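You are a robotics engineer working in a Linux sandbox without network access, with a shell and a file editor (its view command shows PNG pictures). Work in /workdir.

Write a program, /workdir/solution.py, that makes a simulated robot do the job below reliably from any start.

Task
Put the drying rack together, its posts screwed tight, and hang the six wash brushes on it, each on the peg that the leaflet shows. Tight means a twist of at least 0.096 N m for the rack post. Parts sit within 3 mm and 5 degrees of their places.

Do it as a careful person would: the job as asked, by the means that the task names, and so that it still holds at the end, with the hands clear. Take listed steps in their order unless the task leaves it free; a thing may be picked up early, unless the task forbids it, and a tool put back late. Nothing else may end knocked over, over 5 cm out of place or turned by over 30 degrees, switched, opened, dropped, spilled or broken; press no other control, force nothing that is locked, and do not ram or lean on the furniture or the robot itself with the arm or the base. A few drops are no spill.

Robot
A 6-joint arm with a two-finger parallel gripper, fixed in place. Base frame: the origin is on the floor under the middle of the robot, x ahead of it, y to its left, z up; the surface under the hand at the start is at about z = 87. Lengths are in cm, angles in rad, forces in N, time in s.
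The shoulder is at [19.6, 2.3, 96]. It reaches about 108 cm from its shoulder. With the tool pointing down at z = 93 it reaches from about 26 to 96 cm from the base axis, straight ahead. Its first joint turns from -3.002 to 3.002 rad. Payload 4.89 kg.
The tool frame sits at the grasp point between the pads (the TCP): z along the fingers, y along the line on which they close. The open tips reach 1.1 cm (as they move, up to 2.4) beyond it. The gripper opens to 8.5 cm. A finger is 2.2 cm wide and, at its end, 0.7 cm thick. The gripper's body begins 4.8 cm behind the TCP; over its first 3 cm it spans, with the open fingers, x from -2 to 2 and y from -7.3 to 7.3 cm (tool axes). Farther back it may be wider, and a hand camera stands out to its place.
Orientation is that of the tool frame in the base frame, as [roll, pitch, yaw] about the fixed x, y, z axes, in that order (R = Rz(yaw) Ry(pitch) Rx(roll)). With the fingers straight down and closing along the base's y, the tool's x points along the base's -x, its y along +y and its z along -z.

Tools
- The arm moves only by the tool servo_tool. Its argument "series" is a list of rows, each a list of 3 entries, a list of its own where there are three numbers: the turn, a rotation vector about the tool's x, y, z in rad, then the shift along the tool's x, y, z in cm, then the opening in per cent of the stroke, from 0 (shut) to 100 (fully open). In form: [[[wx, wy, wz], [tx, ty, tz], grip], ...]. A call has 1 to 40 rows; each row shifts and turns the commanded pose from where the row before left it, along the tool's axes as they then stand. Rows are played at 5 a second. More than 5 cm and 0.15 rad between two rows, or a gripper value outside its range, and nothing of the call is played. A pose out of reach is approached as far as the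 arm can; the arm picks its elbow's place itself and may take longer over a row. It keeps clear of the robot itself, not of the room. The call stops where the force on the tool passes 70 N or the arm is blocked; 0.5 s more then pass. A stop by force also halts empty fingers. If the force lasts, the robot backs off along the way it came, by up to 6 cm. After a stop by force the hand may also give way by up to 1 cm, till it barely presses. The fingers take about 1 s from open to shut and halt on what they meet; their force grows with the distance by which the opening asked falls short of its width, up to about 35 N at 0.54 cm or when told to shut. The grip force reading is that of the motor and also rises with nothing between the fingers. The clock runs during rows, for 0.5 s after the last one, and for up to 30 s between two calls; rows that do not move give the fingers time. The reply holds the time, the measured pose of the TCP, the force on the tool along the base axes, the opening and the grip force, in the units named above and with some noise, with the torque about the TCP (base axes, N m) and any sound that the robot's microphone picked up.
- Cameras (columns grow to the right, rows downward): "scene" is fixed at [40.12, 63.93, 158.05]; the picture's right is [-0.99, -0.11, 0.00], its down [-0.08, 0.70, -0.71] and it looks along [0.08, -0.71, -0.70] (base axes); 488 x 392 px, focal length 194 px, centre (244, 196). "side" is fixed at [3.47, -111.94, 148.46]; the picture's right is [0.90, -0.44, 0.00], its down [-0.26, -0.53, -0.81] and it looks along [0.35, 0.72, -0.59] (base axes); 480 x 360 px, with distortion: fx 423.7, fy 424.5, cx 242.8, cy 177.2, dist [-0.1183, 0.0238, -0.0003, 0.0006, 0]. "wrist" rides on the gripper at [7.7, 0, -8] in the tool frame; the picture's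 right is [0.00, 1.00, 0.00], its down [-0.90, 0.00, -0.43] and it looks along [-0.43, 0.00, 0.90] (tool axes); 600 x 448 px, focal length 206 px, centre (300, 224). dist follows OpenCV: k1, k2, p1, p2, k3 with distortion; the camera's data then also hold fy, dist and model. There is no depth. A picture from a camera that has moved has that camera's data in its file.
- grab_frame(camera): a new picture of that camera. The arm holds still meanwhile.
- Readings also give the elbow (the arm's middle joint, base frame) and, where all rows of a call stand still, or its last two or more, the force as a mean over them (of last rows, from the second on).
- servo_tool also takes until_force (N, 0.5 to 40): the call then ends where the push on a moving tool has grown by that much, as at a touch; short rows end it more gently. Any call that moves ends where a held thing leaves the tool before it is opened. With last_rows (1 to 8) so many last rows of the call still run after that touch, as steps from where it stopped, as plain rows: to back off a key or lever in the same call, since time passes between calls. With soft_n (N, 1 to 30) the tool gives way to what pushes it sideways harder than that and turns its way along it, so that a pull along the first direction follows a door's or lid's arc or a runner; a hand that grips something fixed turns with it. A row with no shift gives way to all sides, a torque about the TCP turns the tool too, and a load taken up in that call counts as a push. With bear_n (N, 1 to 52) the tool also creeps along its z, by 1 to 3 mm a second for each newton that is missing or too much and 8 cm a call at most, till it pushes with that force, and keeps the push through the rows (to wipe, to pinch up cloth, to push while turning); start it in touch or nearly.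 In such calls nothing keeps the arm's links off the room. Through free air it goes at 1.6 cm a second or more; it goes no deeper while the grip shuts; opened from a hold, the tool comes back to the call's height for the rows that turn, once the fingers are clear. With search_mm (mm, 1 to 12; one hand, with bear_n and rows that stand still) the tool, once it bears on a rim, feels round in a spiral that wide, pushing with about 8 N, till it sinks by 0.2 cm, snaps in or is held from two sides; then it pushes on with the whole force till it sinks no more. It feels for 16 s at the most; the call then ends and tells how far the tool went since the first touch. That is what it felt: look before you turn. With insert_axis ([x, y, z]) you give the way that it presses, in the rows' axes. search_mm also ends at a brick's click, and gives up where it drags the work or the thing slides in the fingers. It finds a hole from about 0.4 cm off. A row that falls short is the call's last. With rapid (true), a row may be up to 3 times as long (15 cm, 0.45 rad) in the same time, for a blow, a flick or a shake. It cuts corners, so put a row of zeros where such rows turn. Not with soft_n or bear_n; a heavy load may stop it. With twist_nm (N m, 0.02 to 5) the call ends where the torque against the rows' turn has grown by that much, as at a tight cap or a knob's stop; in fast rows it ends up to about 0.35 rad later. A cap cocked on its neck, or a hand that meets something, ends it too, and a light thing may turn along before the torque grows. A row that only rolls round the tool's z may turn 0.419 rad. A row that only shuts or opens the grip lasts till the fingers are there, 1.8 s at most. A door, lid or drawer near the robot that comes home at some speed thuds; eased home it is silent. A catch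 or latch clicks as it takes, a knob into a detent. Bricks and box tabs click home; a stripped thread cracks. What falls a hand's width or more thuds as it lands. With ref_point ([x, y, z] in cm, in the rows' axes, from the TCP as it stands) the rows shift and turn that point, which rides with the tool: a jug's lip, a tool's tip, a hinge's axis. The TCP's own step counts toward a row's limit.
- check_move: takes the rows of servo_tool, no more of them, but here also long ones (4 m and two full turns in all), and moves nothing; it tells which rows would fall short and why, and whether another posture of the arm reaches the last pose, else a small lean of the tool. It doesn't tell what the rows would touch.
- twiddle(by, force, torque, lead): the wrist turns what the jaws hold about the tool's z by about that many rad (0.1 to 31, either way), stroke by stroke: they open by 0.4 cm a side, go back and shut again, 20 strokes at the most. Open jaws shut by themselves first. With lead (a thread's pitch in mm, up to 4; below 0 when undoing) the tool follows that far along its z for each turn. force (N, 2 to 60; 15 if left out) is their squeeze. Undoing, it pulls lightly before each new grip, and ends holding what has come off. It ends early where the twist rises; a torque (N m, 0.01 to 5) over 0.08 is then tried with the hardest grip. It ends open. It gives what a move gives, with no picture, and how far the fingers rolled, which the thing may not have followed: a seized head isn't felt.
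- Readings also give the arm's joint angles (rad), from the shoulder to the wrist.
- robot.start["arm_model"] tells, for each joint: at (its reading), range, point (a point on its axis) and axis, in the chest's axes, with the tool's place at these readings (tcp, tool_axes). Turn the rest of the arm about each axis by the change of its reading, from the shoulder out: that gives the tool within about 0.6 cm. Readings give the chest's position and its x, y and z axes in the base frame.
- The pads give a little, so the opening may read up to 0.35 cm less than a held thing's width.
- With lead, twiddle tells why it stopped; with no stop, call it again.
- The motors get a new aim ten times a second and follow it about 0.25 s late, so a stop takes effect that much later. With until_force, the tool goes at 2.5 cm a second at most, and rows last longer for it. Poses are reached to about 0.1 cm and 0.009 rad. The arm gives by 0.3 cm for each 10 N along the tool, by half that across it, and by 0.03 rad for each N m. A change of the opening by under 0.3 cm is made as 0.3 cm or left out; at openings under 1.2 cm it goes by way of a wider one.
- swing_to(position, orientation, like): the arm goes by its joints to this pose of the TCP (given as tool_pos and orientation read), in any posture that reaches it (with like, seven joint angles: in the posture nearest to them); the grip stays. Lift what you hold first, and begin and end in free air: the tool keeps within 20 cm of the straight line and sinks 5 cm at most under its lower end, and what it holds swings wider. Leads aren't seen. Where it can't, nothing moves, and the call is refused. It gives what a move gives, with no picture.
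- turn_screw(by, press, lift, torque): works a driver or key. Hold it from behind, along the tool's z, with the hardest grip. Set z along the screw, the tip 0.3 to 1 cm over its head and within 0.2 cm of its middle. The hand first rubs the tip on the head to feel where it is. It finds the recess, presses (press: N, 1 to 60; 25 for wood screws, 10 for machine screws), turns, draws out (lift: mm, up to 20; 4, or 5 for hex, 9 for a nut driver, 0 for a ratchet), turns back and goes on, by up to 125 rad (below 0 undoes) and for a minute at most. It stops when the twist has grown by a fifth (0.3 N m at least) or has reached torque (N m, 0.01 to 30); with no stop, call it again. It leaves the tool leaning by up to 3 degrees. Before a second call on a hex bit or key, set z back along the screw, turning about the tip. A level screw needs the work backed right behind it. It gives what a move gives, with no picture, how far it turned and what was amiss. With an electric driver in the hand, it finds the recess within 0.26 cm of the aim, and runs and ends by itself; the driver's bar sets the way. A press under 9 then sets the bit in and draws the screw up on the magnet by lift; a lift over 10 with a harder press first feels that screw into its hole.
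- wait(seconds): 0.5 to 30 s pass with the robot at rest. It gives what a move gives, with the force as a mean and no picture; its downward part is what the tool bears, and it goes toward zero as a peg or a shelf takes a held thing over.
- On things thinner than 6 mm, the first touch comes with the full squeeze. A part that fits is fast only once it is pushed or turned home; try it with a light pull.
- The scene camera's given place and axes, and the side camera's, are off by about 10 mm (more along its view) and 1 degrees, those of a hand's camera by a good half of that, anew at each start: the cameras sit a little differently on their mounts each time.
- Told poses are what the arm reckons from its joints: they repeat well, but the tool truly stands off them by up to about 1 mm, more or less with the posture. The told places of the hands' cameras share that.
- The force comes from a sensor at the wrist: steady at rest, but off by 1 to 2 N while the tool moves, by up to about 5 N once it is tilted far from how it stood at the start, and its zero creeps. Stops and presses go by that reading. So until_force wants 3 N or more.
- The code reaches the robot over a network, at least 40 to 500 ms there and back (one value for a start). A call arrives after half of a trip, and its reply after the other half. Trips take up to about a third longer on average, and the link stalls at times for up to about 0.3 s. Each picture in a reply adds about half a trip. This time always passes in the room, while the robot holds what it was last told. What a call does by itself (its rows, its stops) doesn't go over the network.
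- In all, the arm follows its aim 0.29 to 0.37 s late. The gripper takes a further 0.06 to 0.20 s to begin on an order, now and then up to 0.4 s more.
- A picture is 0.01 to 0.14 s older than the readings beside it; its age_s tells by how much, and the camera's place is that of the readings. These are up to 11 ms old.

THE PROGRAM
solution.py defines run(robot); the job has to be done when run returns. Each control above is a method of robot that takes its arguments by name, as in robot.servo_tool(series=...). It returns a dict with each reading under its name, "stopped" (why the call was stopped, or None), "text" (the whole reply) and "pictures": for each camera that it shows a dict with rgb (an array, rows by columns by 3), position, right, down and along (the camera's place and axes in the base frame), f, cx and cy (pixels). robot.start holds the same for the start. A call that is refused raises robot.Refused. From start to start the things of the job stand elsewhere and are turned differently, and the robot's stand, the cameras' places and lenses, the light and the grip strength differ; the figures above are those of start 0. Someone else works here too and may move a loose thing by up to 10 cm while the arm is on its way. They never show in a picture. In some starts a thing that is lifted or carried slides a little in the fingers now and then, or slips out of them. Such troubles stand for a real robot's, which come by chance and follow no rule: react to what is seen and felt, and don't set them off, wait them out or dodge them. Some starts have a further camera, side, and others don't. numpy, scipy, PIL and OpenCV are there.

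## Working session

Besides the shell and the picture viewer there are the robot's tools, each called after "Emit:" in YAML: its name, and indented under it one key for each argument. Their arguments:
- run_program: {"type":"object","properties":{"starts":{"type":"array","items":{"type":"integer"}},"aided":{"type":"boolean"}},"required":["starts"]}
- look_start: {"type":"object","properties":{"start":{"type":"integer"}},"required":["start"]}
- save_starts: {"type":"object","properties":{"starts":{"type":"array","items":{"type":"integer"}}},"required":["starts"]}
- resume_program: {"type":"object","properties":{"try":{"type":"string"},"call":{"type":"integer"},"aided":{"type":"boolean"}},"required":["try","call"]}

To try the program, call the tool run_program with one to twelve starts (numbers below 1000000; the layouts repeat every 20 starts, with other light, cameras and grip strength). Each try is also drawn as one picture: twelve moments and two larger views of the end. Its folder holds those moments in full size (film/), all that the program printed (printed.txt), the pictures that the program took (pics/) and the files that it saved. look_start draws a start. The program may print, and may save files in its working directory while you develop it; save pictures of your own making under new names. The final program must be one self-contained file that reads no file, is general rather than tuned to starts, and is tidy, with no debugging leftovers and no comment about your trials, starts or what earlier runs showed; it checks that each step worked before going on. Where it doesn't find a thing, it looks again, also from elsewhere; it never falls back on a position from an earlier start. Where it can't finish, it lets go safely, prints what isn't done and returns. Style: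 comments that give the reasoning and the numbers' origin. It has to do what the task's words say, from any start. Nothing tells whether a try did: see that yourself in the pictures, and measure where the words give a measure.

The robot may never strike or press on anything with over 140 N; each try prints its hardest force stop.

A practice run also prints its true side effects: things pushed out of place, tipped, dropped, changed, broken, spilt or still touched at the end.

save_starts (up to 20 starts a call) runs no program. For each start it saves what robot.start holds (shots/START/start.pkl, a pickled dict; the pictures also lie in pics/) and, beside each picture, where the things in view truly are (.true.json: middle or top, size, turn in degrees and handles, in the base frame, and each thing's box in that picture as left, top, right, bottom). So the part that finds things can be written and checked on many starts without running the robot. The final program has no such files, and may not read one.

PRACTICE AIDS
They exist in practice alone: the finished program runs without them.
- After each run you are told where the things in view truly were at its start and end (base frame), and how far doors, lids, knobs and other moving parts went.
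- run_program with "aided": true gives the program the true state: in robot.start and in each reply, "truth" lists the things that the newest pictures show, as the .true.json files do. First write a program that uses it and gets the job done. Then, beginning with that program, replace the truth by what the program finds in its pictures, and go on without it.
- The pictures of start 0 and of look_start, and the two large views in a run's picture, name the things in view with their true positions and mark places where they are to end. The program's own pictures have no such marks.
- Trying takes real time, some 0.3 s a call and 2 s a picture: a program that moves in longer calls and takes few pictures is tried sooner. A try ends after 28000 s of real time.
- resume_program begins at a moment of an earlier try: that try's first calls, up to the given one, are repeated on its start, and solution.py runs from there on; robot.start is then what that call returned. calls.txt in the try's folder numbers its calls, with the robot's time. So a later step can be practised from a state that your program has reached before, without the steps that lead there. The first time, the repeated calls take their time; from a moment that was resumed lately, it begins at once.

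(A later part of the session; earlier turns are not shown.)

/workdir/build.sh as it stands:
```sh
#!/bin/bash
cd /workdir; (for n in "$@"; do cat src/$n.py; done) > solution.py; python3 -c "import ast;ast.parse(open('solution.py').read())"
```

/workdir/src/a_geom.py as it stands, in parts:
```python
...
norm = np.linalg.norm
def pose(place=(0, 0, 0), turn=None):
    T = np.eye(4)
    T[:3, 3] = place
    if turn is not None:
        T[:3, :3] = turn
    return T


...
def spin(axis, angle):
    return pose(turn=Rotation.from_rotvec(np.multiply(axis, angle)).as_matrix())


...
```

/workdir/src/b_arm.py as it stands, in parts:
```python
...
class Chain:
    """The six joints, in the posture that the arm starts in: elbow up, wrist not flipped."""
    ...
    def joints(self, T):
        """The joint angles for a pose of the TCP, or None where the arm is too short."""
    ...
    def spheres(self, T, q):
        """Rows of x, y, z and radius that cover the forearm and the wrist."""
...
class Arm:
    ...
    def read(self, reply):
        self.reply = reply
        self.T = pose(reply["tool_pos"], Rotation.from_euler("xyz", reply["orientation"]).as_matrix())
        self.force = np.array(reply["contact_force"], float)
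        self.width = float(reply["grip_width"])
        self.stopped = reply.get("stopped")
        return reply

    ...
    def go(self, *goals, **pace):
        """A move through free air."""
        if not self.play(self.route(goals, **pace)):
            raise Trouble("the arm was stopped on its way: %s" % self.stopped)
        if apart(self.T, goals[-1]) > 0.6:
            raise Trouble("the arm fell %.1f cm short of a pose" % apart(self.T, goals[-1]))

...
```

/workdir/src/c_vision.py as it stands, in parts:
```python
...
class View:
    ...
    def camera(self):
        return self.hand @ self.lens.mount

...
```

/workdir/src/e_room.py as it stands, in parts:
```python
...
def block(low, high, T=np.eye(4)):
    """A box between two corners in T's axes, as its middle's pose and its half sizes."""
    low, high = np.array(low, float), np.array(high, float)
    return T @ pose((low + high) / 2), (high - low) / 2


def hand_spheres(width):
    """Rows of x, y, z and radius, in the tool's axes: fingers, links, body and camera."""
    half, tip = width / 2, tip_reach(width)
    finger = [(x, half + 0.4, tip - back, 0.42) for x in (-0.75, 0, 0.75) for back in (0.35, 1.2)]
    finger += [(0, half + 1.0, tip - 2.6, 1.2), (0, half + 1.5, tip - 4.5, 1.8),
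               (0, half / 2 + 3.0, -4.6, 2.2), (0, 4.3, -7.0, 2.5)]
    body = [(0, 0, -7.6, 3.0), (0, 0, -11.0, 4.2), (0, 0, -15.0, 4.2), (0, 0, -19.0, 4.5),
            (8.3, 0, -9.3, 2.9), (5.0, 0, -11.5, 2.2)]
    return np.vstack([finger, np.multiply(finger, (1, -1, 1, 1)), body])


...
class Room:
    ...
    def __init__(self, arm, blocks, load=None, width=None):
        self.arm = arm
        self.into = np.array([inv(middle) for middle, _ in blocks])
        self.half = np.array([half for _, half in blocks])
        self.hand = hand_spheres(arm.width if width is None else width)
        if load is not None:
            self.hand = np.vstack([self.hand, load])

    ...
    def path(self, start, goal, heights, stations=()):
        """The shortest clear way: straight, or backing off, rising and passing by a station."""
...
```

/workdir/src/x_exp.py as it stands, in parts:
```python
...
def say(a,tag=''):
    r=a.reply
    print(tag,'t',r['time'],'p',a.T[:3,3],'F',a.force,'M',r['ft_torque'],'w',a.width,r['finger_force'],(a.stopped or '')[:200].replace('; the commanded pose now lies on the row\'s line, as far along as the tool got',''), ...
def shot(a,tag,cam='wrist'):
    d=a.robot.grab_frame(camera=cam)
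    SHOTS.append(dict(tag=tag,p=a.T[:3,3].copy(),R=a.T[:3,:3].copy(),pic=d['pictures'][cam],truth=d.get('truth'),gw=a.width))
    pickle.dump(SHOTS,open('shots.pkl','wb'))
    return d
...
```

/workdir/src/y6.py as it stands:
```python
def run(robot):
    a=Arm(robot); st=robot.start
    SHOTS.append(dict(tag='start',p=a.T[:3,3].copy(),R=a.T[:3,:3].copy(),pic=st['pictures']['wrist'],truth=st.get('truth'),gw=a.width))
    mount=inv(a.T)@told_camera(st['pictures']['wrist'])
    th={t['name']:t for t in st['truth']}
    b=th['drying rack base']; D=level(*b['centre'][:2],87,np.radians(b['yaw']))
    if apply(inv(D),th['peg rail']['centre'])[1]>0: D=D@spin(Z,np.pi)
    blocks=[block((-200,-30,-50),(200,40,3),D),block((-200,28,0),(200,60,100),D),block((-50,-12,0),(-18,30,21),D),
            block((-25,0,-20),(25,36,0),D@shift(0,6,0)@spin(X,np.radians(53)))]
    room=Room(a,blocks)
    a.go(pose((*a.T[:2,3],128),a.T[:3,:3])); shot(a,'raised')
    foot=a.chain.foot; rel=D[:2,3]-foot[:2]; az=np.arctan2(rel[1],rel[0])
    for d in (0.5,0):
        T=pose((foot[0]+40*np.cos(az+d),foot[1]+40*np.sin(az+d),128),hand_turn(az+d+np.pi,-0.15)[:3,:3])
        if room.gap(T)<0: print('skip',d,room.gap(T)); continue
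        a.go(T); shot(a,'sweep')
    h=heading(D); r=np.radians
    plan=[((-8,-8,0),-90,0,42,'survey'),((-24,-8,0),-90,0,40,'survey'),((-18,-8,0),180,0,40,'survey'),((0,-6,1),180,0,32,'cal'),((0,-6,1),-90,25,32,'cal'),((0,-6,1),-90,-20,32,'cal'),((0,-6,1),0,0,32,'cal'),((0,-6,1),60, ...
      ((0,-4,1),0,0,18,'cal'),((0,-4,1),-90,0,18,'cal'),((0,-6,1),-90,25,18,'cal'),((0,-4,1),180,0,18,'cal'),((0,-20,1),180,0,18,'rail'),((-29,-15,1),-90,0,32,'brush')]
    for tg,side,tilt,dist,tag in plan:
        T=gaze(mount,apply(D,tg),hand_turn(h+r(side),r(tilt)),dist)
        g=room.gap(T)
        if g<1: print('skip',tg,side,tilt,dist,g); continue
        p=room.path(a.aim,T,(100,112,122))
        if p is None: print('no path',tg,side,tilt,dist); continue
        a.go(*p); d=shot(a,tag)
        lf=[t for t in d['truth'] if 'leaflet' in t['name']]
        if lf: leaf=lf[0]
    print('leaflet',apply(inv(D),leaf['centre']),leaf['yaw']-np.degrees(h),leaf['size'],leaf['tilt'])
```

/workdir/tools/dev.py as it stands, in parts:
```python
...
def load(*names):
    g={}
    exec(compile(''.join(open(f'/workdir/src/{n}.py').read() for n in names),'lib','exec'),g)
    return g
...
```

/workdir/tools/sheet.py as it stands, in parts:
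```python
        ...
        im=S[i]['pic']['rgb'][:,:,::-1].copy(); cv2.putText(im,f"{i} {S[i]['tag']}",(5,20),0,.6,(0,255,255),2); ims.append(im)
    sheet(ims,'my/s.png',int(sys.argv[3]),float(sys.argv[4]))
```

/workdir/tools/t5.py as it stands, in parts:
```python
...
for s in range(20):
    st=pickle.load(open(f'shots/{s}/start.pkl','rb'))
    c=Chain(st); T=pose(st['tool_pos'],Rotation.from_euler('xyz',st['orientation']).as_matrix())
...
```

Emit:
run_program:
  starts: [18]
  aided: true

```text
start 18: the program ran to its end; ended at 16 s after 60 calls; force stops 0; side effects: none; picture: runs/013_start18/film.png
truly, at the start (base frame, cm): drying rack base middle [48.4, -58.5, 88.6], turned -87.0 degrees; drip dish middle [39.2, -50.5, 87.8], turned -91.0 degrees; drip dish middle [37.4, -63.7, 87.8], turned -90.0 degrees; peg rail middle [27.1, -54.9, 87.8], turned -76.0 degrees; red wash brush middle [35.4, -30.1, 88.5], turned -92.0 degrees; yellow wash brush middle [36.0, -17.8, 88.5], turned -92.0 degrees; green wash brush middle [35.5, -38.3, 88.5], turned -92.0 degrees; blue wash brush middle [36.2, -21.9, 88.5], turned -92.0 degrees; white wash brush middle [36.0, -34.2, 88.5], turned -92.0 degrees; black wash brush middle [36.5, -26.0, 88.5], turned -92.0 degrees; rack post middle [50.6, -28.2, 97.6], turned -106.0 degrees; rack post middle [48.9, -34.3, 97.6], turned -106.0 degrees; brush rest middle [36.6, -28.1, 87.6], turned -92.0 degrees
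truly, at the end (base frame, cm): drying rack base middle [48.4, -58.5, 88.6], turned -87.0 degrees; drip dish middle [39.2, -50.5, 87.8], turned -91.0 degrees; drip dish middle [37.4, -63.7, 87.8], turned -90.0 degrees; peg rail middle [27.1, -54.9, 87.8], turned -76.0 degrees; red wash brush middle [35.4, -30.1, 88.5], turned -92.0 degrees; yellow wash brush middle [36.0, -17.8, 88.5], turned -92.0 degrees; green wash brush middle [35.5, -38.3, 88.5], turned -92.0 degrees; blue wash brush middle [36.2, -21.9, 88.5], turned -92.0 degrees; white wash brush middle [36.0, -34.2, 88.5], turned -92.0 degrees; black wash brush middle [36.5, -26.0, 88.5], turned -92.0 degrees; rack post middle [50.6, -28.2, 97.6], turned -106.0 degrees; rack post middle [48.9, -34.3, 97.6], turned -106.0 degrees; brush rest middle [36.6, -28.1, 87.6], turned -92.0 degrees; post holder middle [49.7, -31.3, 88.1], turned -106.0 degrees; lid middle [62.0, -24.0, 103.7], turned 180.0 degrees; art cupboard drawer middle [42.6, -50.0, 73.9], slid to 0.0 (shut 0.0, open 44.5)
truly, parts that move: art cupboard drawer slides from 0 (shut) to 445 (open) mm: 0 at the start, 0 to 0 on the way, 0 at the end
.0, 'tilt': 90, 'foot_top_z': [88.2, 88.9]}, {'name': 'black wash brush', 'centre': [36.5, -26.0, 88.5], 'size': [1.8, 0.7, 13.1], 'yaw': -92.0, 'tilt': 90, 'foot_top_z': [88.2, 88.9]}, {'name': 'rack post', 'centre': [50.6, -28.2, 97.6], 'size': [2.0, 2.0, 18.8], 'yaw': -106.0, 'tilt': 0, 'foot_top_z': [88.2, 107.0]}, {'name': 'rack post', 'centre': [48.9, -34.3, 97.6], 'size': [2.0, 2.0, 18.8], 'yaw': -106.0, 'tilt': 0, 'foot_top_z': [88.2, 107.0]}, {'name': 'brush rest', 'centre': [36.6, -28.1, 87.6], 'size': [24.4, 9.5, 1.2], 'yaw': -92.0, 'tilt': 0, 'foot_top_z': [87.0, 88.2]}], 'pictures': {}}
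{'stopped': None, 'text': 'every row is in reach', 'every row is in reach': '', 'truth': [{'name': 'drying rack base', 'centre': [48.4, -58.5, 88.6], 'size': [24.4, 9.8, 3.2], 'yaw': -87.0, 'tilt': 0, 'foot_top_z': [87.0, 90.2]}, {'name': 'drip dish', 'centre': [39.2, -50.5, 87.8], 'size': [11.0, 4.0, 1.7], 'yaw': -91.0, 'tilt': 0, 'foot_top_z': [87.0, 88.7]}, {'name': 'drip dish', 'centre': [37.4, -63.7, 87.8], 'size': [11.0, 4.0, 1.7], 'yaw': -90.0, 'tilt': 0, 'foot_top_z': [87.0, 88.7]}, {'name': 'peg rail', 'centre': [27.1, -54.9, 87.8], 'size': [23.0, 5.5, 1.6], 'yaw': -76.0, 'tilt': 0, 'foot_top_z': [87.0, 88.6]}, {'name': 'red wash brush', 'centre': [35.4, -30.1, 88.5], 'size': [3.4, 0.7, 15.1], 'yaw': -92.0, 'tilt': 90, 'foot_top_z': [88.2, 88.9]}, {'name': 'yellow wash brush', 'centre': [36.0, -17.8, 88.5], 'size': [3.0, 0.7, 14.7], 'yaw': -92.0, 'tilt': 90, 'foot_top_z': [88.2, 88.9]}, {'name': 'green wash brush', 'centre': [35.5, -38.3, 88.5], 'size': [2.6, 0.7, 14.3], 'yaw': -92.0, 'tilt': 90, 'foot_top_z': [88.2, 88.9]}, {'name': 'blue wash brush', 'centre': [36.2, -21.9, 88.5], 'size': [2.2, 0.7, 13.9], 'yaw': -92.0, 'tilt': 90, 'foot_top_z': [88.2, 88.9]}, {'name': 'white wash brush', 'centre': [36.0, -34.2, 88.5], 'size': [1.8, 0.7, 13.5], 'yaw': -92.0, 'tilt': 90, 'foot_top_z': [88.2, 88.9]}, {'name': 'black wash brush', 'centre': [36.5, -26.0, 88.5], 'size': [1.8, 0.7, 13.1], 'yaw': -92.0, 'tilt': 90, 'foot_top_z': [88.2, 88.9]}, {'name': 'rack post', 'centre': [50.6, -28.2, 97.6], 'size': [2.0, 2.0, 18.8], 'yaw': -106.0, 'tilt': 0, 'foot_top_z': [88.2, 107.0]}, {'name': 'rack post', 'centre': [48.9, -34.3, 97.6], 'size': [2.0, 2.0, 18.8], 'yaw': -106.0, 'tilt': 0, 'foot_top_z': [88.2, 107.0]}, {'name': 'brush rest', 'centre': [36.6, -28.1, 87.6], 'size':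 [24.4, 9.5, 1.2], 'yaw': -92.0, 'tilt': 0, 'foot_top_z': [87.0, 88.2]}], 'pictures': {}}
```

```bash
cd /workdir && head -c 500 runs/013_start18/printed.txt; echo; python3 - <<'EOF'
import pickle,re
o=pickle.load(open('runs/013_start18/probe.pkl','rb'))
n=0
G={}
for x,y,zs,t in o:
    if 'every row' not in t and n<3: print(x,y,t[:700]); n+=1
    rows=sorted({int(k) for k in re.findall(r'row (\d+)',t)})
    G[x,y]='ok<%d'%zs[-1] if not rows else 'X%d'%zs[rows[0]-1]
for y in range(-20,-81,-10): print(y,' '.join('%7s'%G.get((x,y),'--') for x in range(-30,41,10)))
EOF
```

```text
{'stopped': None, 'text': "would fall short: row 1 (row 1: the arm would meet the robot's body; short by 9.8 cm and 0.0 rad; no clear posture reaches the last pose from here; it does with the tool turned by [0.192, 0.192, 0.0] rad about the base axes)", 'would fall short': "row 1 (row 1: the arm would meet the robot's body; short by 9.8 cm and 0.0 rad; no clear posture reaches the last pose from here; it does with the tool turned by [0.192, 0.192, 0.0] rad about the base axes)", 'truth': [{'name
-30 -30 would fall short: row 2, 3, 4, 5, 6, 7, 8, 9, 10, 11, 12, 13, 14, 15, 16, 17, 18, 19, 20, 21, 22, 23, 24, 25 (row 2: the arm would meet the robot's body; short by 40.0 cm and 0.0 rad; another posture of the arm reaches the last pose)
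-30 -40 would fall short: row 2, 3, 4, 5, 6, 7, 8, 9, 10, 11, 12, 13, 14, 15, 16, 17, 18, 19, 20, 21, 22, 23, 24, 25 (row 2: the arm would meet the robot's body; short by 35.9 cm and 0.0 rad; no clear posture reaches the last pose from here; it does with the tool turned by [-0.262, 0.0, 0.0] rad about the base axes)
-30 -50 would fall short: row 2, 3, 4, 5, 6, 7, 8, 9, 10, 11, 12, 13, 14, 15, 16, 17, 18, 19, 20, 21, 22, 23, 24 (row 2: the arm would meet the robot's body; short by 29.2 cm and 0.0 rad; no clear posture reaches the last pose from here)
-20      --     X92     X92     X92     X92    X124  ok<138  ok<138
-30     X92     X92     X92     X92    X120    X126  ok<138  ok<138
-40     X92     X92     X92     X92    X122  ok<138  ok<138  ok<138
-50     X92     X92     X92    X120    X126  ok<138  ok<138  ok<136
-60     X92     X92     X92  ok<136  ok<136  ok<136  ok<132  ok<128
-70     X92     X92     X92  ok<128  ok<128  ok<126  ok<124  ok<118
-80     X92  ok<108  ok<112  ok<114  ok<114  ok<112  ok<108  ok<100
```

```bash
cd /workdir && python3 - <<'EOF'
import pickle,cv2,numpy as np
ims=[]
head=np.array([-8,-35,158.]);foot=np.array([-12,-10,88.])
for s in range(20):
    st=pickle.load(open(f'shots/{s}/start.pkl','rb'))
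    for n in ('scene','side'):
        if n not in st['pictures']: continue
        p=st['pictures'][n]; R=np.array([p['right'],p['down'],p['along']]); q=R@(head-p['position']); uv=p['f']*q[:2]/q[2]+[p['cx'],p['cy']]
        H,W=p['rgb'].shape[:2]
        if q[2]>20 and 0<uv[0]<W and 0<uv[1]<H:
            print(s,n,np.round(p['position']),uv.round())
            im=np.zeros((400,500,3),np.uint8); im[:H,:W]=p['rgb'][:400,:500,::-1]; im=(255*(im/255)**.7).astype(np.uint8); cv2.putText(im,f'{s} {n}',(5,20),0,.7,(0,255,255),2); ims.append(im)
ims=ims[:6]
while len(ims)%3: ims.append(ims[0]*0)
cv2.imwrite('my/s.png',np.vstack([np.hstack(ims[i:i+3]) for i in range(0,len(ims),3)]))
EOF
```

```text
0 scene [ 40.  64. 158.] [414.   7.]
16 scene [ 40.  64. 143.] [315. 129.]
18 scene [ 39.  49. 158.] [251.  37.]
```

View /workdir/my/s.png

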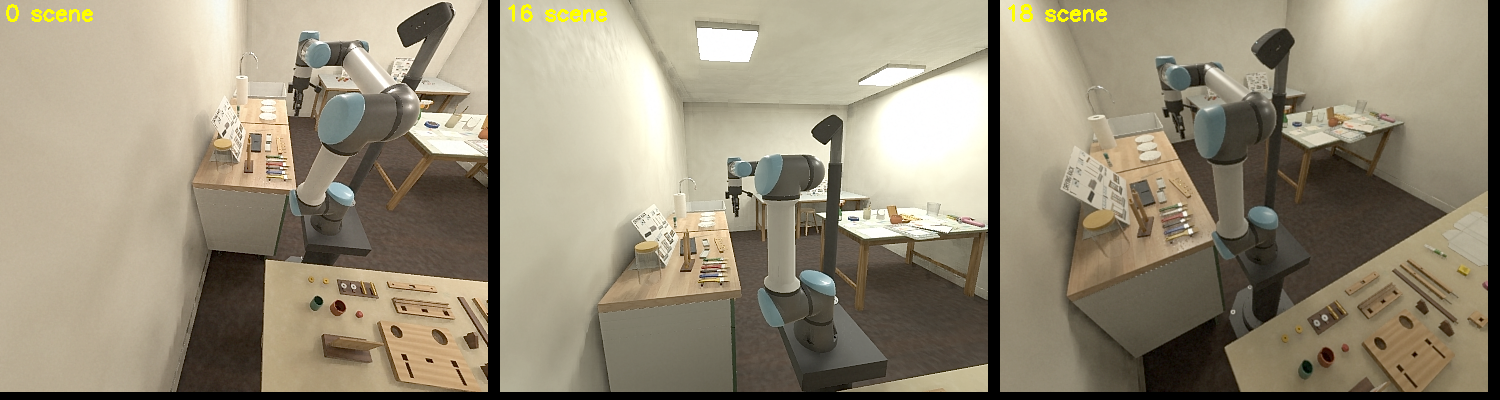

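```bash
cd /workdir && cat > tools/t6.py <<'EOF'
from dev import *
def ray(s,u,v):
    p=pickle.load(open(f'shots/{s}/start.pkl','rb'))['pictures']['scene']; R=np.array([p['right'],p['down'],p['along']])
    d=R.T@[(u-p['cx'])/p['f'],(v-p['cy'])/p['f'],1]; return np.array(p['position']),d/np.linalg.norm(d)
def tri(rs,k=3):
    A=0;b=0
    for o,d in rs:
        o=o[:k];d=d[:k]/np.linalg.norm(d[:k]); P=np.eye(k)-np.outer(d,d); A=A+P;b=b+P@o
    return np.linalg.solve(A,b)
print(tri([ray(0,425,22),ray(16,326,128),ray(18,272,48)]))
print(tri([ray(0,372,160),ray(16,333,200),ray(18,276,150),ray(3,145*488/600,325*392/480),ray(15,342*488/600,150*392/480)],2))
L=load('a_geom','b_arm'); globals().update(L)
c=Chain(pickle.load(open('shots/0/start.pkl','rb')))
R=hand=spin(Y,np.pi)[:3,:3]
for p in [(10,-30,120),(20,-30,126),(20,-20,124),(10,-40,122),(0,-50,120),(10,-50,126),(-.8,-51.6,122),(-10,-60,92),(0,-40,92),(0,-50,92),(-10,-70,92)]:
    T=pose(p,R); q=c.joints(T); s=c.spheres(T,q); d=norm(s[:,:2]-[-13,-22],axis=1); print(p,q,s[d.argmin()],d.min().round(1))
EOF
python3 tools/t6.py
```

```text
[ -1.725 -12.27  155.156]
[ -9.742 -16.881]
(10, -30, 120) [-1.897 -0.503  1.79   1.287  1.571 -1.897] [  1.17  -16.463 144.202   5.8  ] 15.2
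(20, -30, 126) [-1.551 -0.386  1.568  1.183  1.571 -1.551] [  7.105 -20.257 150.202   5.8  ] 20.2
(20, -20, 124) [-1.541 -0.618  1.724  1.106  1.571 -1.541] [  7.01  -10.384 148.202   5.8  ] 23.1
(10, -40, 122) [-1.811 -0.243  1.583  1.34   1.571 -1.811] [  0.042 -27.27  146.202   5.8  ] 14.1
(0, -50, 120) [-1.959 -0.005  1.43   1.424  1.571 -1.959] [ -4.291 -26.964 142.773   5.8  ] 10.0
(10, -50, 126) [-1.761  0.022  1.245  1.267  1.571 -1.761] [  2.08  -24.005 145.805   5.8  ] 15.2
(-0.8, -51.6, 122) [-1.962  0.044  1.327  1.372  1.571 -1.962] [ -3.231 -24.195 143.293   5.8  ] 10.0
(-10, -60, 92) [-2.049  0.395  1.682  2.077  1.571 -2.049] [ -6.821 -26.255 128.08    5.8  ] 7.5
(0, -40, 92) [-2.057 -0.099  2.268  2.169  1.571 -2.057] [ -6.554 -25.227 116.202   5.8  ] 7.2
(0, -50, 92) [-1.959  0.142  2.02   2.162  1.571 -1.959] [ -3.34  -24.643 124.398   5.8  ] 10.0
(-10, -70, 92) [-1.983  0.607  1.349  1.955  1.571 -1.983] [ -4.887 -26.62  129.067   5.8  ] 9.3
```

```bash
cd /workdir && python3 - <<'EOF'
s=open('src/e_room.py').read()
s=s.replace('''def hand_spheres(width):''','''# The robot's own camera mast and its head, triangulated in pictures of the scene camera.
MAST = [block((-11.7, -18.9, 80), (-7.7, -14.9, 160)), block((-12, -22, 149), (5, -6, 162))]


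def hand_spheres(width):''')
s=s.replace('''        self.arm = arm
        self.into''','''        self.arm = arm
        blocks = blocks + MAST
        self.into''')
open('src/e_room.py','w').write(s)
s=open('src/y6.py').read()
s=s.replace("a.go(pose((*a.T[:2,3],128),a.T[:3,:3])); shot(a,'raised')","")
s=s.replace("40*np.cos(az+d),foot[1]+40*np.sin(az+d),128)","48*np.cos(az+d),foot[1]+48*np.sin(az+d),120)").replace("-0.15)","-0.2)")
s=s.replace("a.go(T); shot(a,'sweep')","a.go(*room.path(a.aim,T,(112,118))); shot(a,'sweep')")
open('src/y6.py','w').write(s)
EOF
./build.sh a_geom b_arm c_vision d_parts e_room x_exp y6
```

```text
(no output)
```

Emit:
run_program:
  starts: [23,25,30,35,36,37]
  aided: true

```text
start 23: the program ran to its end; ended at 62 s after 30 calls; force stops 0; side effects: none; picture: runs/014_start23/film.png
truly, at the start (base frame, cm): drying rack base middle [47.2, -70.2, 88.6], turned -99.0 degrees; drip dish middle [35.9, -57.8, 87.8], turned -96.0 degrees; drip dish middle [35.7, -74.0, 87.8], turned -83.0 degrees; peg rail middle [27.8, -73.6, 87.8], turned -89.0 degrees; red wash brush middle [32.6, -40.4, 88.5], turned -89.0 degrees; yellow wash brush middle [32.7, -28.1, 88.5], turned -89.0 degrees; green wash brush middle [33.1, -48.6, 88.5], turned -89.0 degrees; blue wash brush middle [33.1, -32.2, 88.5], turned -89.0 degrees; white wash brush middle [33.5, -44.5, 88.5], turned -89.0 degrees; black wash brush middle [33.6, -36.3, 88.5], turned -89.0 degrees; rack post middle [45.3, -34.3, 97.6], turned -86.0 degrees; rack post middle [45.7, -40.7, 97.6], turned -86.0 degrees; brush rest middle [33.8, -38.3, 87.6], turned -89.0 degrees; post holder middle [45.5, -37.5, 88.1], turned -86.0 degrees; lid middle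 [62.0, -34.0, 103.7], turned -180.0 degrees; glass storage jar middle [62.0, -34.0, 95.2], turned -180.0 degrees
truly, at the end (base frame, cm): drying rack base middle [47.2, -70.2, 88.6], turned -99.0 degrees; drip dish middle [35.9, -57.8, 87.8], turned -96.0 degrees; drip dish middle [35.7, -74.0, 87.8], turned -83.0 degrees; peg rail middle [27.8, -73.6, 87.8], turned -89.0 degrees; red wash brush middle [32.6, -40.4, 88.5], turned -89.0 degrees; yellow wash brush middle [32.7, -28.1, 88.5], turned -89.0 degrees; green wash brush middle [33.1, -48.6, 88.5], turned -89.0 degrees; blue wash brush middle [33.1, -32.2, 88.5], turned -89.0 degrees; white wash brush middle [33.5, -44.5, 88.5], turned -89.0 degrees; black wash brush middle [33.6, -36.3, 88.5], turned -89.0 degrees; rack post middle [45.3, -34.3, 97.6], turned -86.0 degrees; rack post middle [45.7, -40.7, 97.6], turned -86.0 degrees; brush rest middle [33.8, -38.3, 87.6], turned -89.0 degrees; post holder middle [45.5, -37.5, 88.1], turned -86.0 degrees; lid middle [62.0, -34.0, 103.7], turned -180.0 degrees; glass storage jar middle [62.0, -34.0, 95.2], turned -180.0 degrees
truly, parts that move: art cupboard drawer slides from 0 (shut) to 445 (open) mm: 0 at the start, 0 to 0 on the way, 0 at the end
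skip (0, -6, 1) -90 25 32 -100.0
skip (0, -6, 1) -90 25 18 -100.0
leaflet [-6.2   18.052 13.3  ] 8.0 [42.0, 19.3, 26.5] 0

start 25: the program crashed; ended at 0 s after 0 calls; force stops 0; side effects: none; picture: runs/014_start25/film.png
truly, at the start (base frame, cm): drying rack base middle [43.4, -64.3, 88.6], turned 80.0 degrees; drip dish middle [31.3, -56.3, 87.8], turned -100.0 degrees; drip dish middle [31.0, -71.4, 87.8], turned -89.0 degrees; peg rail middle [22.2, -60.9, 87.8], turned 100.0 degrees; red wash brush middle [27.7, -36.9, 88.5], turned -81.0 degrees; yellow wash brush middle [26.1, -24.7, 88.5], turned -81.0 degrees; green wash brush middle [29.4, -45.0, 88.5], turned -81.0 degrees; blue wash brush middle [27.1, -28.7, 88.5], turned -81.0 degrees; white wash brush middle [29.1, -40.9, 88.5], turned -81.0 degrees; black wash brush middle [28.1, -32.7, 88.5], turned -81.0 degrees; rack post middle [42.8, -28.8, 97.6], turned -96.0 degrees; rack post middle [42.2, -35.2, 97.6], turned -96.0 degrees
truly, at the end (base frame, cm): drying rack base middle [43.4, -64.3, 88.6], turned 80.0 degrees; drip dish middle [31.3, -56.3, 87.8], turned -100.0 degrees; drip dish middle [31.0, -71.4, 87.8], turned -89.0 degrees; peg rail middle [22.2, -60.9, 87.8], turned 100.0 degrees; red wash brush middle [27.7, -36.9, 88.5], turned -81.0 degrees; yellow wash brush middle [26.1, -24.7, 88.5], turned -81.0 degrees; green wash brush middle [29.4, -45.0, 88.5], turned -81.0 degrees; blue wash brush middle [27.1, -28.7, 88.5], turned -81.0 degrees; white wash brush middle [29.1, -40.9, 88.5], turned -81.0 degrees; black wash brush middle [28.1, -32.7, 88.5], turned -81.0 degrees; rack post middle [42.8, -28.8, 97.6], turned -96.0 degrees; rack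 post middle [42.2, -35.2, 97.6], turned -96.0 degrees
Traceback (most recent call last):
  File "solution.py", line 746, in run
    a.go(*room.path(a.aim,T,(112,118))); shot(a,'sweep')
    ~~~~^^^^^^^^^^^^^^^^^^^^^^^^^^^^^^^
TypeError: <run_path>.Arm.go() argument after * must be an iterable, not NoneType

start 30: the program ran to its end; ended at 45 s after 26 calls; force stops 0; side effects: none; picture: runs/014_start30/film.png
truly, at the start (base frame, cm): drying rack base middle [78.5, -29.7, 88.6], turned -92.0 degrees; drip dish middle [65.8, -17.3, 87.8], turned -89.0 degrees; drip dish middle [66.3, -36.5, 87.8], turned 86.0 degrees; peg rail middle [58.0, -29.9, 87.8], turned -85.0 degrees; red wash brush middle [63.0, 1.4, 88.5], turned -88.0 degrees; yellow wash brush middle [62.8, 13.7, 88.5], turned -88.0 degrees; green wash brush middle [63.7, -6.8, 88.5], turned -88.0 degrees; blue wash brush middle [63.4, 9.6, 88.5], turned -88.0 degrees; white wash brush middle [64.0, -2.7, 88.5], turned -88.0 degrees; black wash brush middle [63.9, 5.5, 88.5], turned -88.0 degrees; rack post middle [80.2, 5.5, 97.6], turned -122.0 degrees; rack post middle [76.9, 0.1, 97.6], turned -122.0 degrees; brush rest middle [64.2, 3.5, 87.6], turned -88.0 degrees; post holder middle [78.5, 2.8, 88.1], turned -122.0 degrees; lid middle [92.0, 6.0, 103.7], turned -180.0 degrees
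truly, at the end (base frame, cm): drying rack base middle [78.5, -29.7, 88.6], turned -92.0 degrees; drip dish middle [65.8, -17.3, 87.8], turned -89.0 degrees; drip dish middle [66.3, -36.5, 87.8], turned 86.0 degrees; peg rail middle [58.0, -29.9, 87.8], turned -85.0 degrees; red wash brush middle [63.0, 1.4, 88.5], turned -88.0 degrees; yellow wash brush middle [62.8, 13.7, 88.5], turned -88.0 degrees; green wash brush middle [63.7, -6.8, 88.5], turned -88.0 degrees; blue wash brush middle [63.4, 9.6, 88.5], turned -88.0 degrees; white wash brush middle [64.0, -2.7, 88.5], turned -88.0 degrees; black wash brush middle [63.9, 5.5, 88.5], turned -88.0 degrees; rack post middle [80.2, 5.5, 97.6], turned -122.0 degrees; rack post middle [76.9, 0.1, 97.6], turned -122.0 degrees; brush rest middle [64.2, 3.5, 87.6], turned -88.0 degrees; post holder middle [78.5, 2.8, 88.1], turned -122.0 degrees; lid middle [92.0, 6.0, 103.7], turned -180.0 degrees; glass storage jar middle [92.0, 6.0, 95.2], turned -180.0 degrees
truly, parts that move: art cupboard drawer slides from 0 (shut) to 445 (open) mm: 0 at the start, 0 to 0 on the way, 0 at the end
skip (0, -6, 1) -90 25 32 -100.0
skip (0, -6, 1) 60 0 32 -100.0
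skip (0, -6, 1) -90 25 18 -100.0
leaflet [-6.007 17.301 13.3  ] 4.0 [42.0, 19.3, 26.5] 0

start 35: the program ran to its end; ended at 52 s after 28 calls; force stops 0; side effects: none; picture: runs/014_start35/film.png
truly, at the start (base frame, cm): drying rack base middle [43.4, -63.8, 88.6], turned -77.0 degrees; drip dish middle [29.1, -56.2, 87.8], turned -92.0 degrees; drip dish middle [31.9, -69.3, 87.8], turned -85.0 degrees; peg rail middle [21.6, -60.4, 87.8], turned -92.0 degrees; red wash brush middle [24.7, -32.9, 88.5], turned -90.0 degrees; yellow wash brush middle [24.9, -20.6, 88.5], turned -90.0 degrees; green wash brush middle [25.1, -41.1, 88.5], turned -90.0 degrees; blue wash brush middle [25.3, -24.7, 88.5], turned -90.0 degrees; white wash brush middle [25.5, -37.0, 88.5], turned -90.0 degrees; black wash brush middle [25.7, -28.8, 88.5], turned -90.0 degrees; rack post middle [42.6, -36.9, 97.6], turned -61.0 degrees; rack post middle [45.7, -42.5, 97.6], turned -61.0 degrees; lid middle [57.0, -29.0, 103.7], turned -180.0 degrees; post holder middle [44.2, -39.7, 88.1], turned -61.0 degrees; brush rest middle [25.9, -30.8, 87.6], turned -90.0 degrees; glass storage jar middle [57.0, -29.0, 95.2], turned -180.0 degrees
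truly, at the end (base frame, cm): drying rack base middle [43.4, -63.8, 88.6], turned -77.0 degrees; drip dish middle [29.1, -56.2, 87.8], turned -92.0 degrees; drip dish middle [31.9, -69.3, 87.8], turned -85.0 degrees; peg rail middle [21.6, -60.4, 87.8], turned -92.0 degrees; red wash brush middle [24.7, -32.9, 88.5], turned -90.0 degrees; yellow wash brush middle [24.9, -20.6, 88.5], turned -90.0 degrees; green wash brush middle [25.1, -41.1, 88.5], turned -90.0 degrees; blue wash brush middle [25.3, -24.7, 88.5], turned -90.0 degrees; white wash brush middle [25.5, -37.0, 88.5], turned -90.0 degrees; black wash brush middle [25.7, -28.8, 88.5], turned -90.0 degrees; rack post middle [42.6, -36.9, 97.6], turned -61.0 degrees; rack post middle [45.7, -42.5, 97.6], turned -61.0 degrees; brush rest middle [25.9, -30.8, 87.6], turned -90.0 degrees; post holder middle [44.2, -39.7, 88.1], turned -61.0 degrees; lid middle [57.0, -29.0, 103.7], turned -180.0 degrees; glass storage jar middle [57.0, -29.0, 95.2], turned -180.0 degrees
truly, parts that move: art cupboard drawer slides from 0 (shut) to 445 (open) mm: 0 at the start, 0 to 0 on the way, 0 at the end
skip (0, -6, 1) 0 0 32 -100.0
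skip (0, -4, 1) 0 0 18 -100.0
leaflet [ 2.011 18.933 13.3  ] -13.0 [42.0, 19.3, 26.5] 0

start 36: the program ran to its end; ended at 45 s after 20 calls; force stops 0; side effects: none; picture: runs/014_start36/film.png
truly, at the start (base frame, cm): drying rack base middle [58.7, -69.8, 88.6], turned 98.0 degrees; drip dish middle [47.3, -56.9, 87.8], turned -102.0 degrees; drip dish middle [47.6, -73.2, 87.8], turned -80.0 degrees; peg rail middle [37.6, -69.2, 87.8], turned -81.0 degrees; red wash brush middle [41.1, -38.8, 88.5], turned -94.0 degrees; yellow wash brush middle [42.1, -26.6, 88.5], turned -94.0 degrees; green wash brush middle [40.9, -47.0, 88.5], turned -94.0 degrees; blue wash brush middle [42.2, -30.7, 88.5], turned -94.0 degrees; white wash brush middle [41.6, -43.0, 88.5], turned -94.0 degrees; black wash brush middle [42.4, -34.8, 88.5], turned -94.0 degrees; rack post middle [56.1, -41.7, 97.6], turned -95.0 degrees; rack post middle [55.6, -48.1, 97.6], turned -95.0 degrees
truly, at the end (base frame, cm): drying rack base middle [58.7, -69.8, 88.6], turned 98.0 degrees; drip dish middle [47.3, -56.9, 87.8], turned -102.0 degrees; drip dish middle [47.6, -73.2, 87.8], turned -80.0 degrees; peg rail middle [37.6, -69.2, 87.8], turned -81.0 degrees; red wash brush middle [41.1, -38.8, 88.5], turned -94.0 degrees; yellow wash brush middle [42.1, -26.6, 88.5], turned -94.0 degrees; green wash brush middle [40.9, -47.0, 88.5], turned -94.0 degrees; blue wash brush middle [42.2, -30.7, 88.5], turned -94.0 degrees; white wash brush middle [41.6, -43.0, 88.5], turned -94.0 degrees; black wash brush middle [42.4, -34.8, 88.5], turned -94.0 degrees; rack post middle [56.1, -41.7, 97.6], turned -95.0 degrees; rack post middle [55.6, -48.1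, 97.6], turned -95.0 degrees; brush rest middle [42.4, -36.8, 87.6], turned -94.0 degrees; post holder middle [55.9, -44.9, 88.1], turned -95.0 degrees; lid middle [72.0, -34.0, 103.7], turned 180.0 degrees; glass storage jar middle [72.0, -34.0, 95.2], turned 180.0 degrees
truly, parts that move: art cupboard drawer slides from 0 (shut) to 445 (open) mm: 0 at the start, 0 to 0 on the way, 0 at the end
skip (0, -6, 1) 180 0 32 -100.0
skip (0, -6, 1) -90 25 32 -100.0
skip (0, -6, 1) 0 0 32 -100.0
skip (0, -6, 1) 60 0 32 -100.0
skip (0, -6, 1) -90 25 18 -100.0
skip (0, -4, 1) 180 0 18 -100.0
leaflet [-0.325 18.526 13.3  ] -7.999999999999986 [42.0, 19.3, 26.5] 0

start 37: the program crashed; ended at 0 s after 0 calls; force stops 0; side effects: none; picture: runs/014_start37/film.png
truly, at the start (base frame, cm): drying rack base middle [27.0, -67.8, 88.6], turned -144.0 degrees; drip dish middle [27.0, -51.7, 87.8], turned -129.0 degrees; drip dish middle [14.3, -63.9, 87.8], turned -136.0 degrees; peg rail middle [15.1, -50.1, 87.8], turned -140.0 degrees; red wash brush middle [38.8, -36.7, 88.5], turned -133.0 degrees; yellow wash brush middle [47.3, -27.8, 88.5], turned -133.0 degrees; green wash brush middle [33.5, -43.0, 88.5], turned -133.0 degrees; blue wash brush middle [44.8, -31.0, 88.5], turned -133.0 degrees; white wash brush middle [36.6, -40.2, 88.5], turned -133.0 degrees; black wash brush middle [42.3, -34.3, 88.5], turned -133.0 degrees; rack post middle [47.9, -46.6, 97.6], turned -122.0 degrees; rack post middle [44.5, -52.0, 97.6], turned -122.0 degrees; saucer middle [-9.9, -91.9, 88.0], turned 135.0 degrees; saucer middle [-21.9, -103.9, 88.0], turned 135.0 degrees; dropper middle [8.5, -76.4, 87.7], turned 155.0 degrees
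truly, at the end (base frame, cm): drying rack base middle [27.0, -67.8, 88.6], turned -144.0 degrees; drip dish middle [27.0, -51.7, 87.8], turned -129.0 degrees; drip dish middle [14.3, -63.9, 87.8], turned -136.0 degrees; peg rail middle [15.1, -50.1, 87.8], turned -140.0 degrees; red wash brush middle [38.8, -36.7, 88.5], turned -133.0 degrees; yellow wash brush middle [47.3, -27.8, 88.5], turned -133.0 degrees; green wash brush middle [33.5, -43.0, 88.5], turned -133.0 degrees; blue wash brush middle [44.8, -31.0, 88.5], turned -133.0 degrees; white wash brush middle [36.6, -40.2, 88.5], turned -133.0 degrees; black wash brush middle [42.3, -34.3, 88.5], turned -133.0 degrees; rack post middle [47.9, -46.6, 97.6], turned -122.0 degrees; rack post middle [44.5, -52.0, 97.6], turned -122.0 degrees; saucer middle [-9.9, -91.9, 88.0], turned 135.0 degrees; saucer middle [-21.9, -103.9, 88.0], turned 135.0 degrees; dropper middle [8.5, -76.4, 87.7], turned 155.0 degrees
Traceback (most recent call last):
  File "solution.py", line 746, in run
    a.go(*room.path(a.aim,T,(112,118))); shot(a,'sweep')
    ~~~~^^^^^^^^^^^^^^^^^^^^^^^^^^^^^^^
TypeError: <run_path>.Arm.go() argument after * must be an iterable, not NoneType
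```

```bash
cd /workdir && python3 - <<'EOF'
import pickle,cv2,numpy as np
ims=[]
for r,ks in (('014_start30',(1,3,4)),('014_start36',(1,3,4)),('011_start12',(2,4,5))):
    S=pickle.load(open(f'runs/{r}/shots.pkl','rb'))
    for k in ks:
        im=S[k]['pic']['rgb'][:,:,::-1].copy(); cv2.putText(im,f"{r} {k} {S[k]['tag']}",(5,20),0,.6,(0,255,255),2); ims.append(im)
cv2.imwrite('my/s.png',np.vstack([np.hstack(ims[i:i+3]) for i in range(0,len(ims),3)]))
EOF
```

```text
(no output)
```

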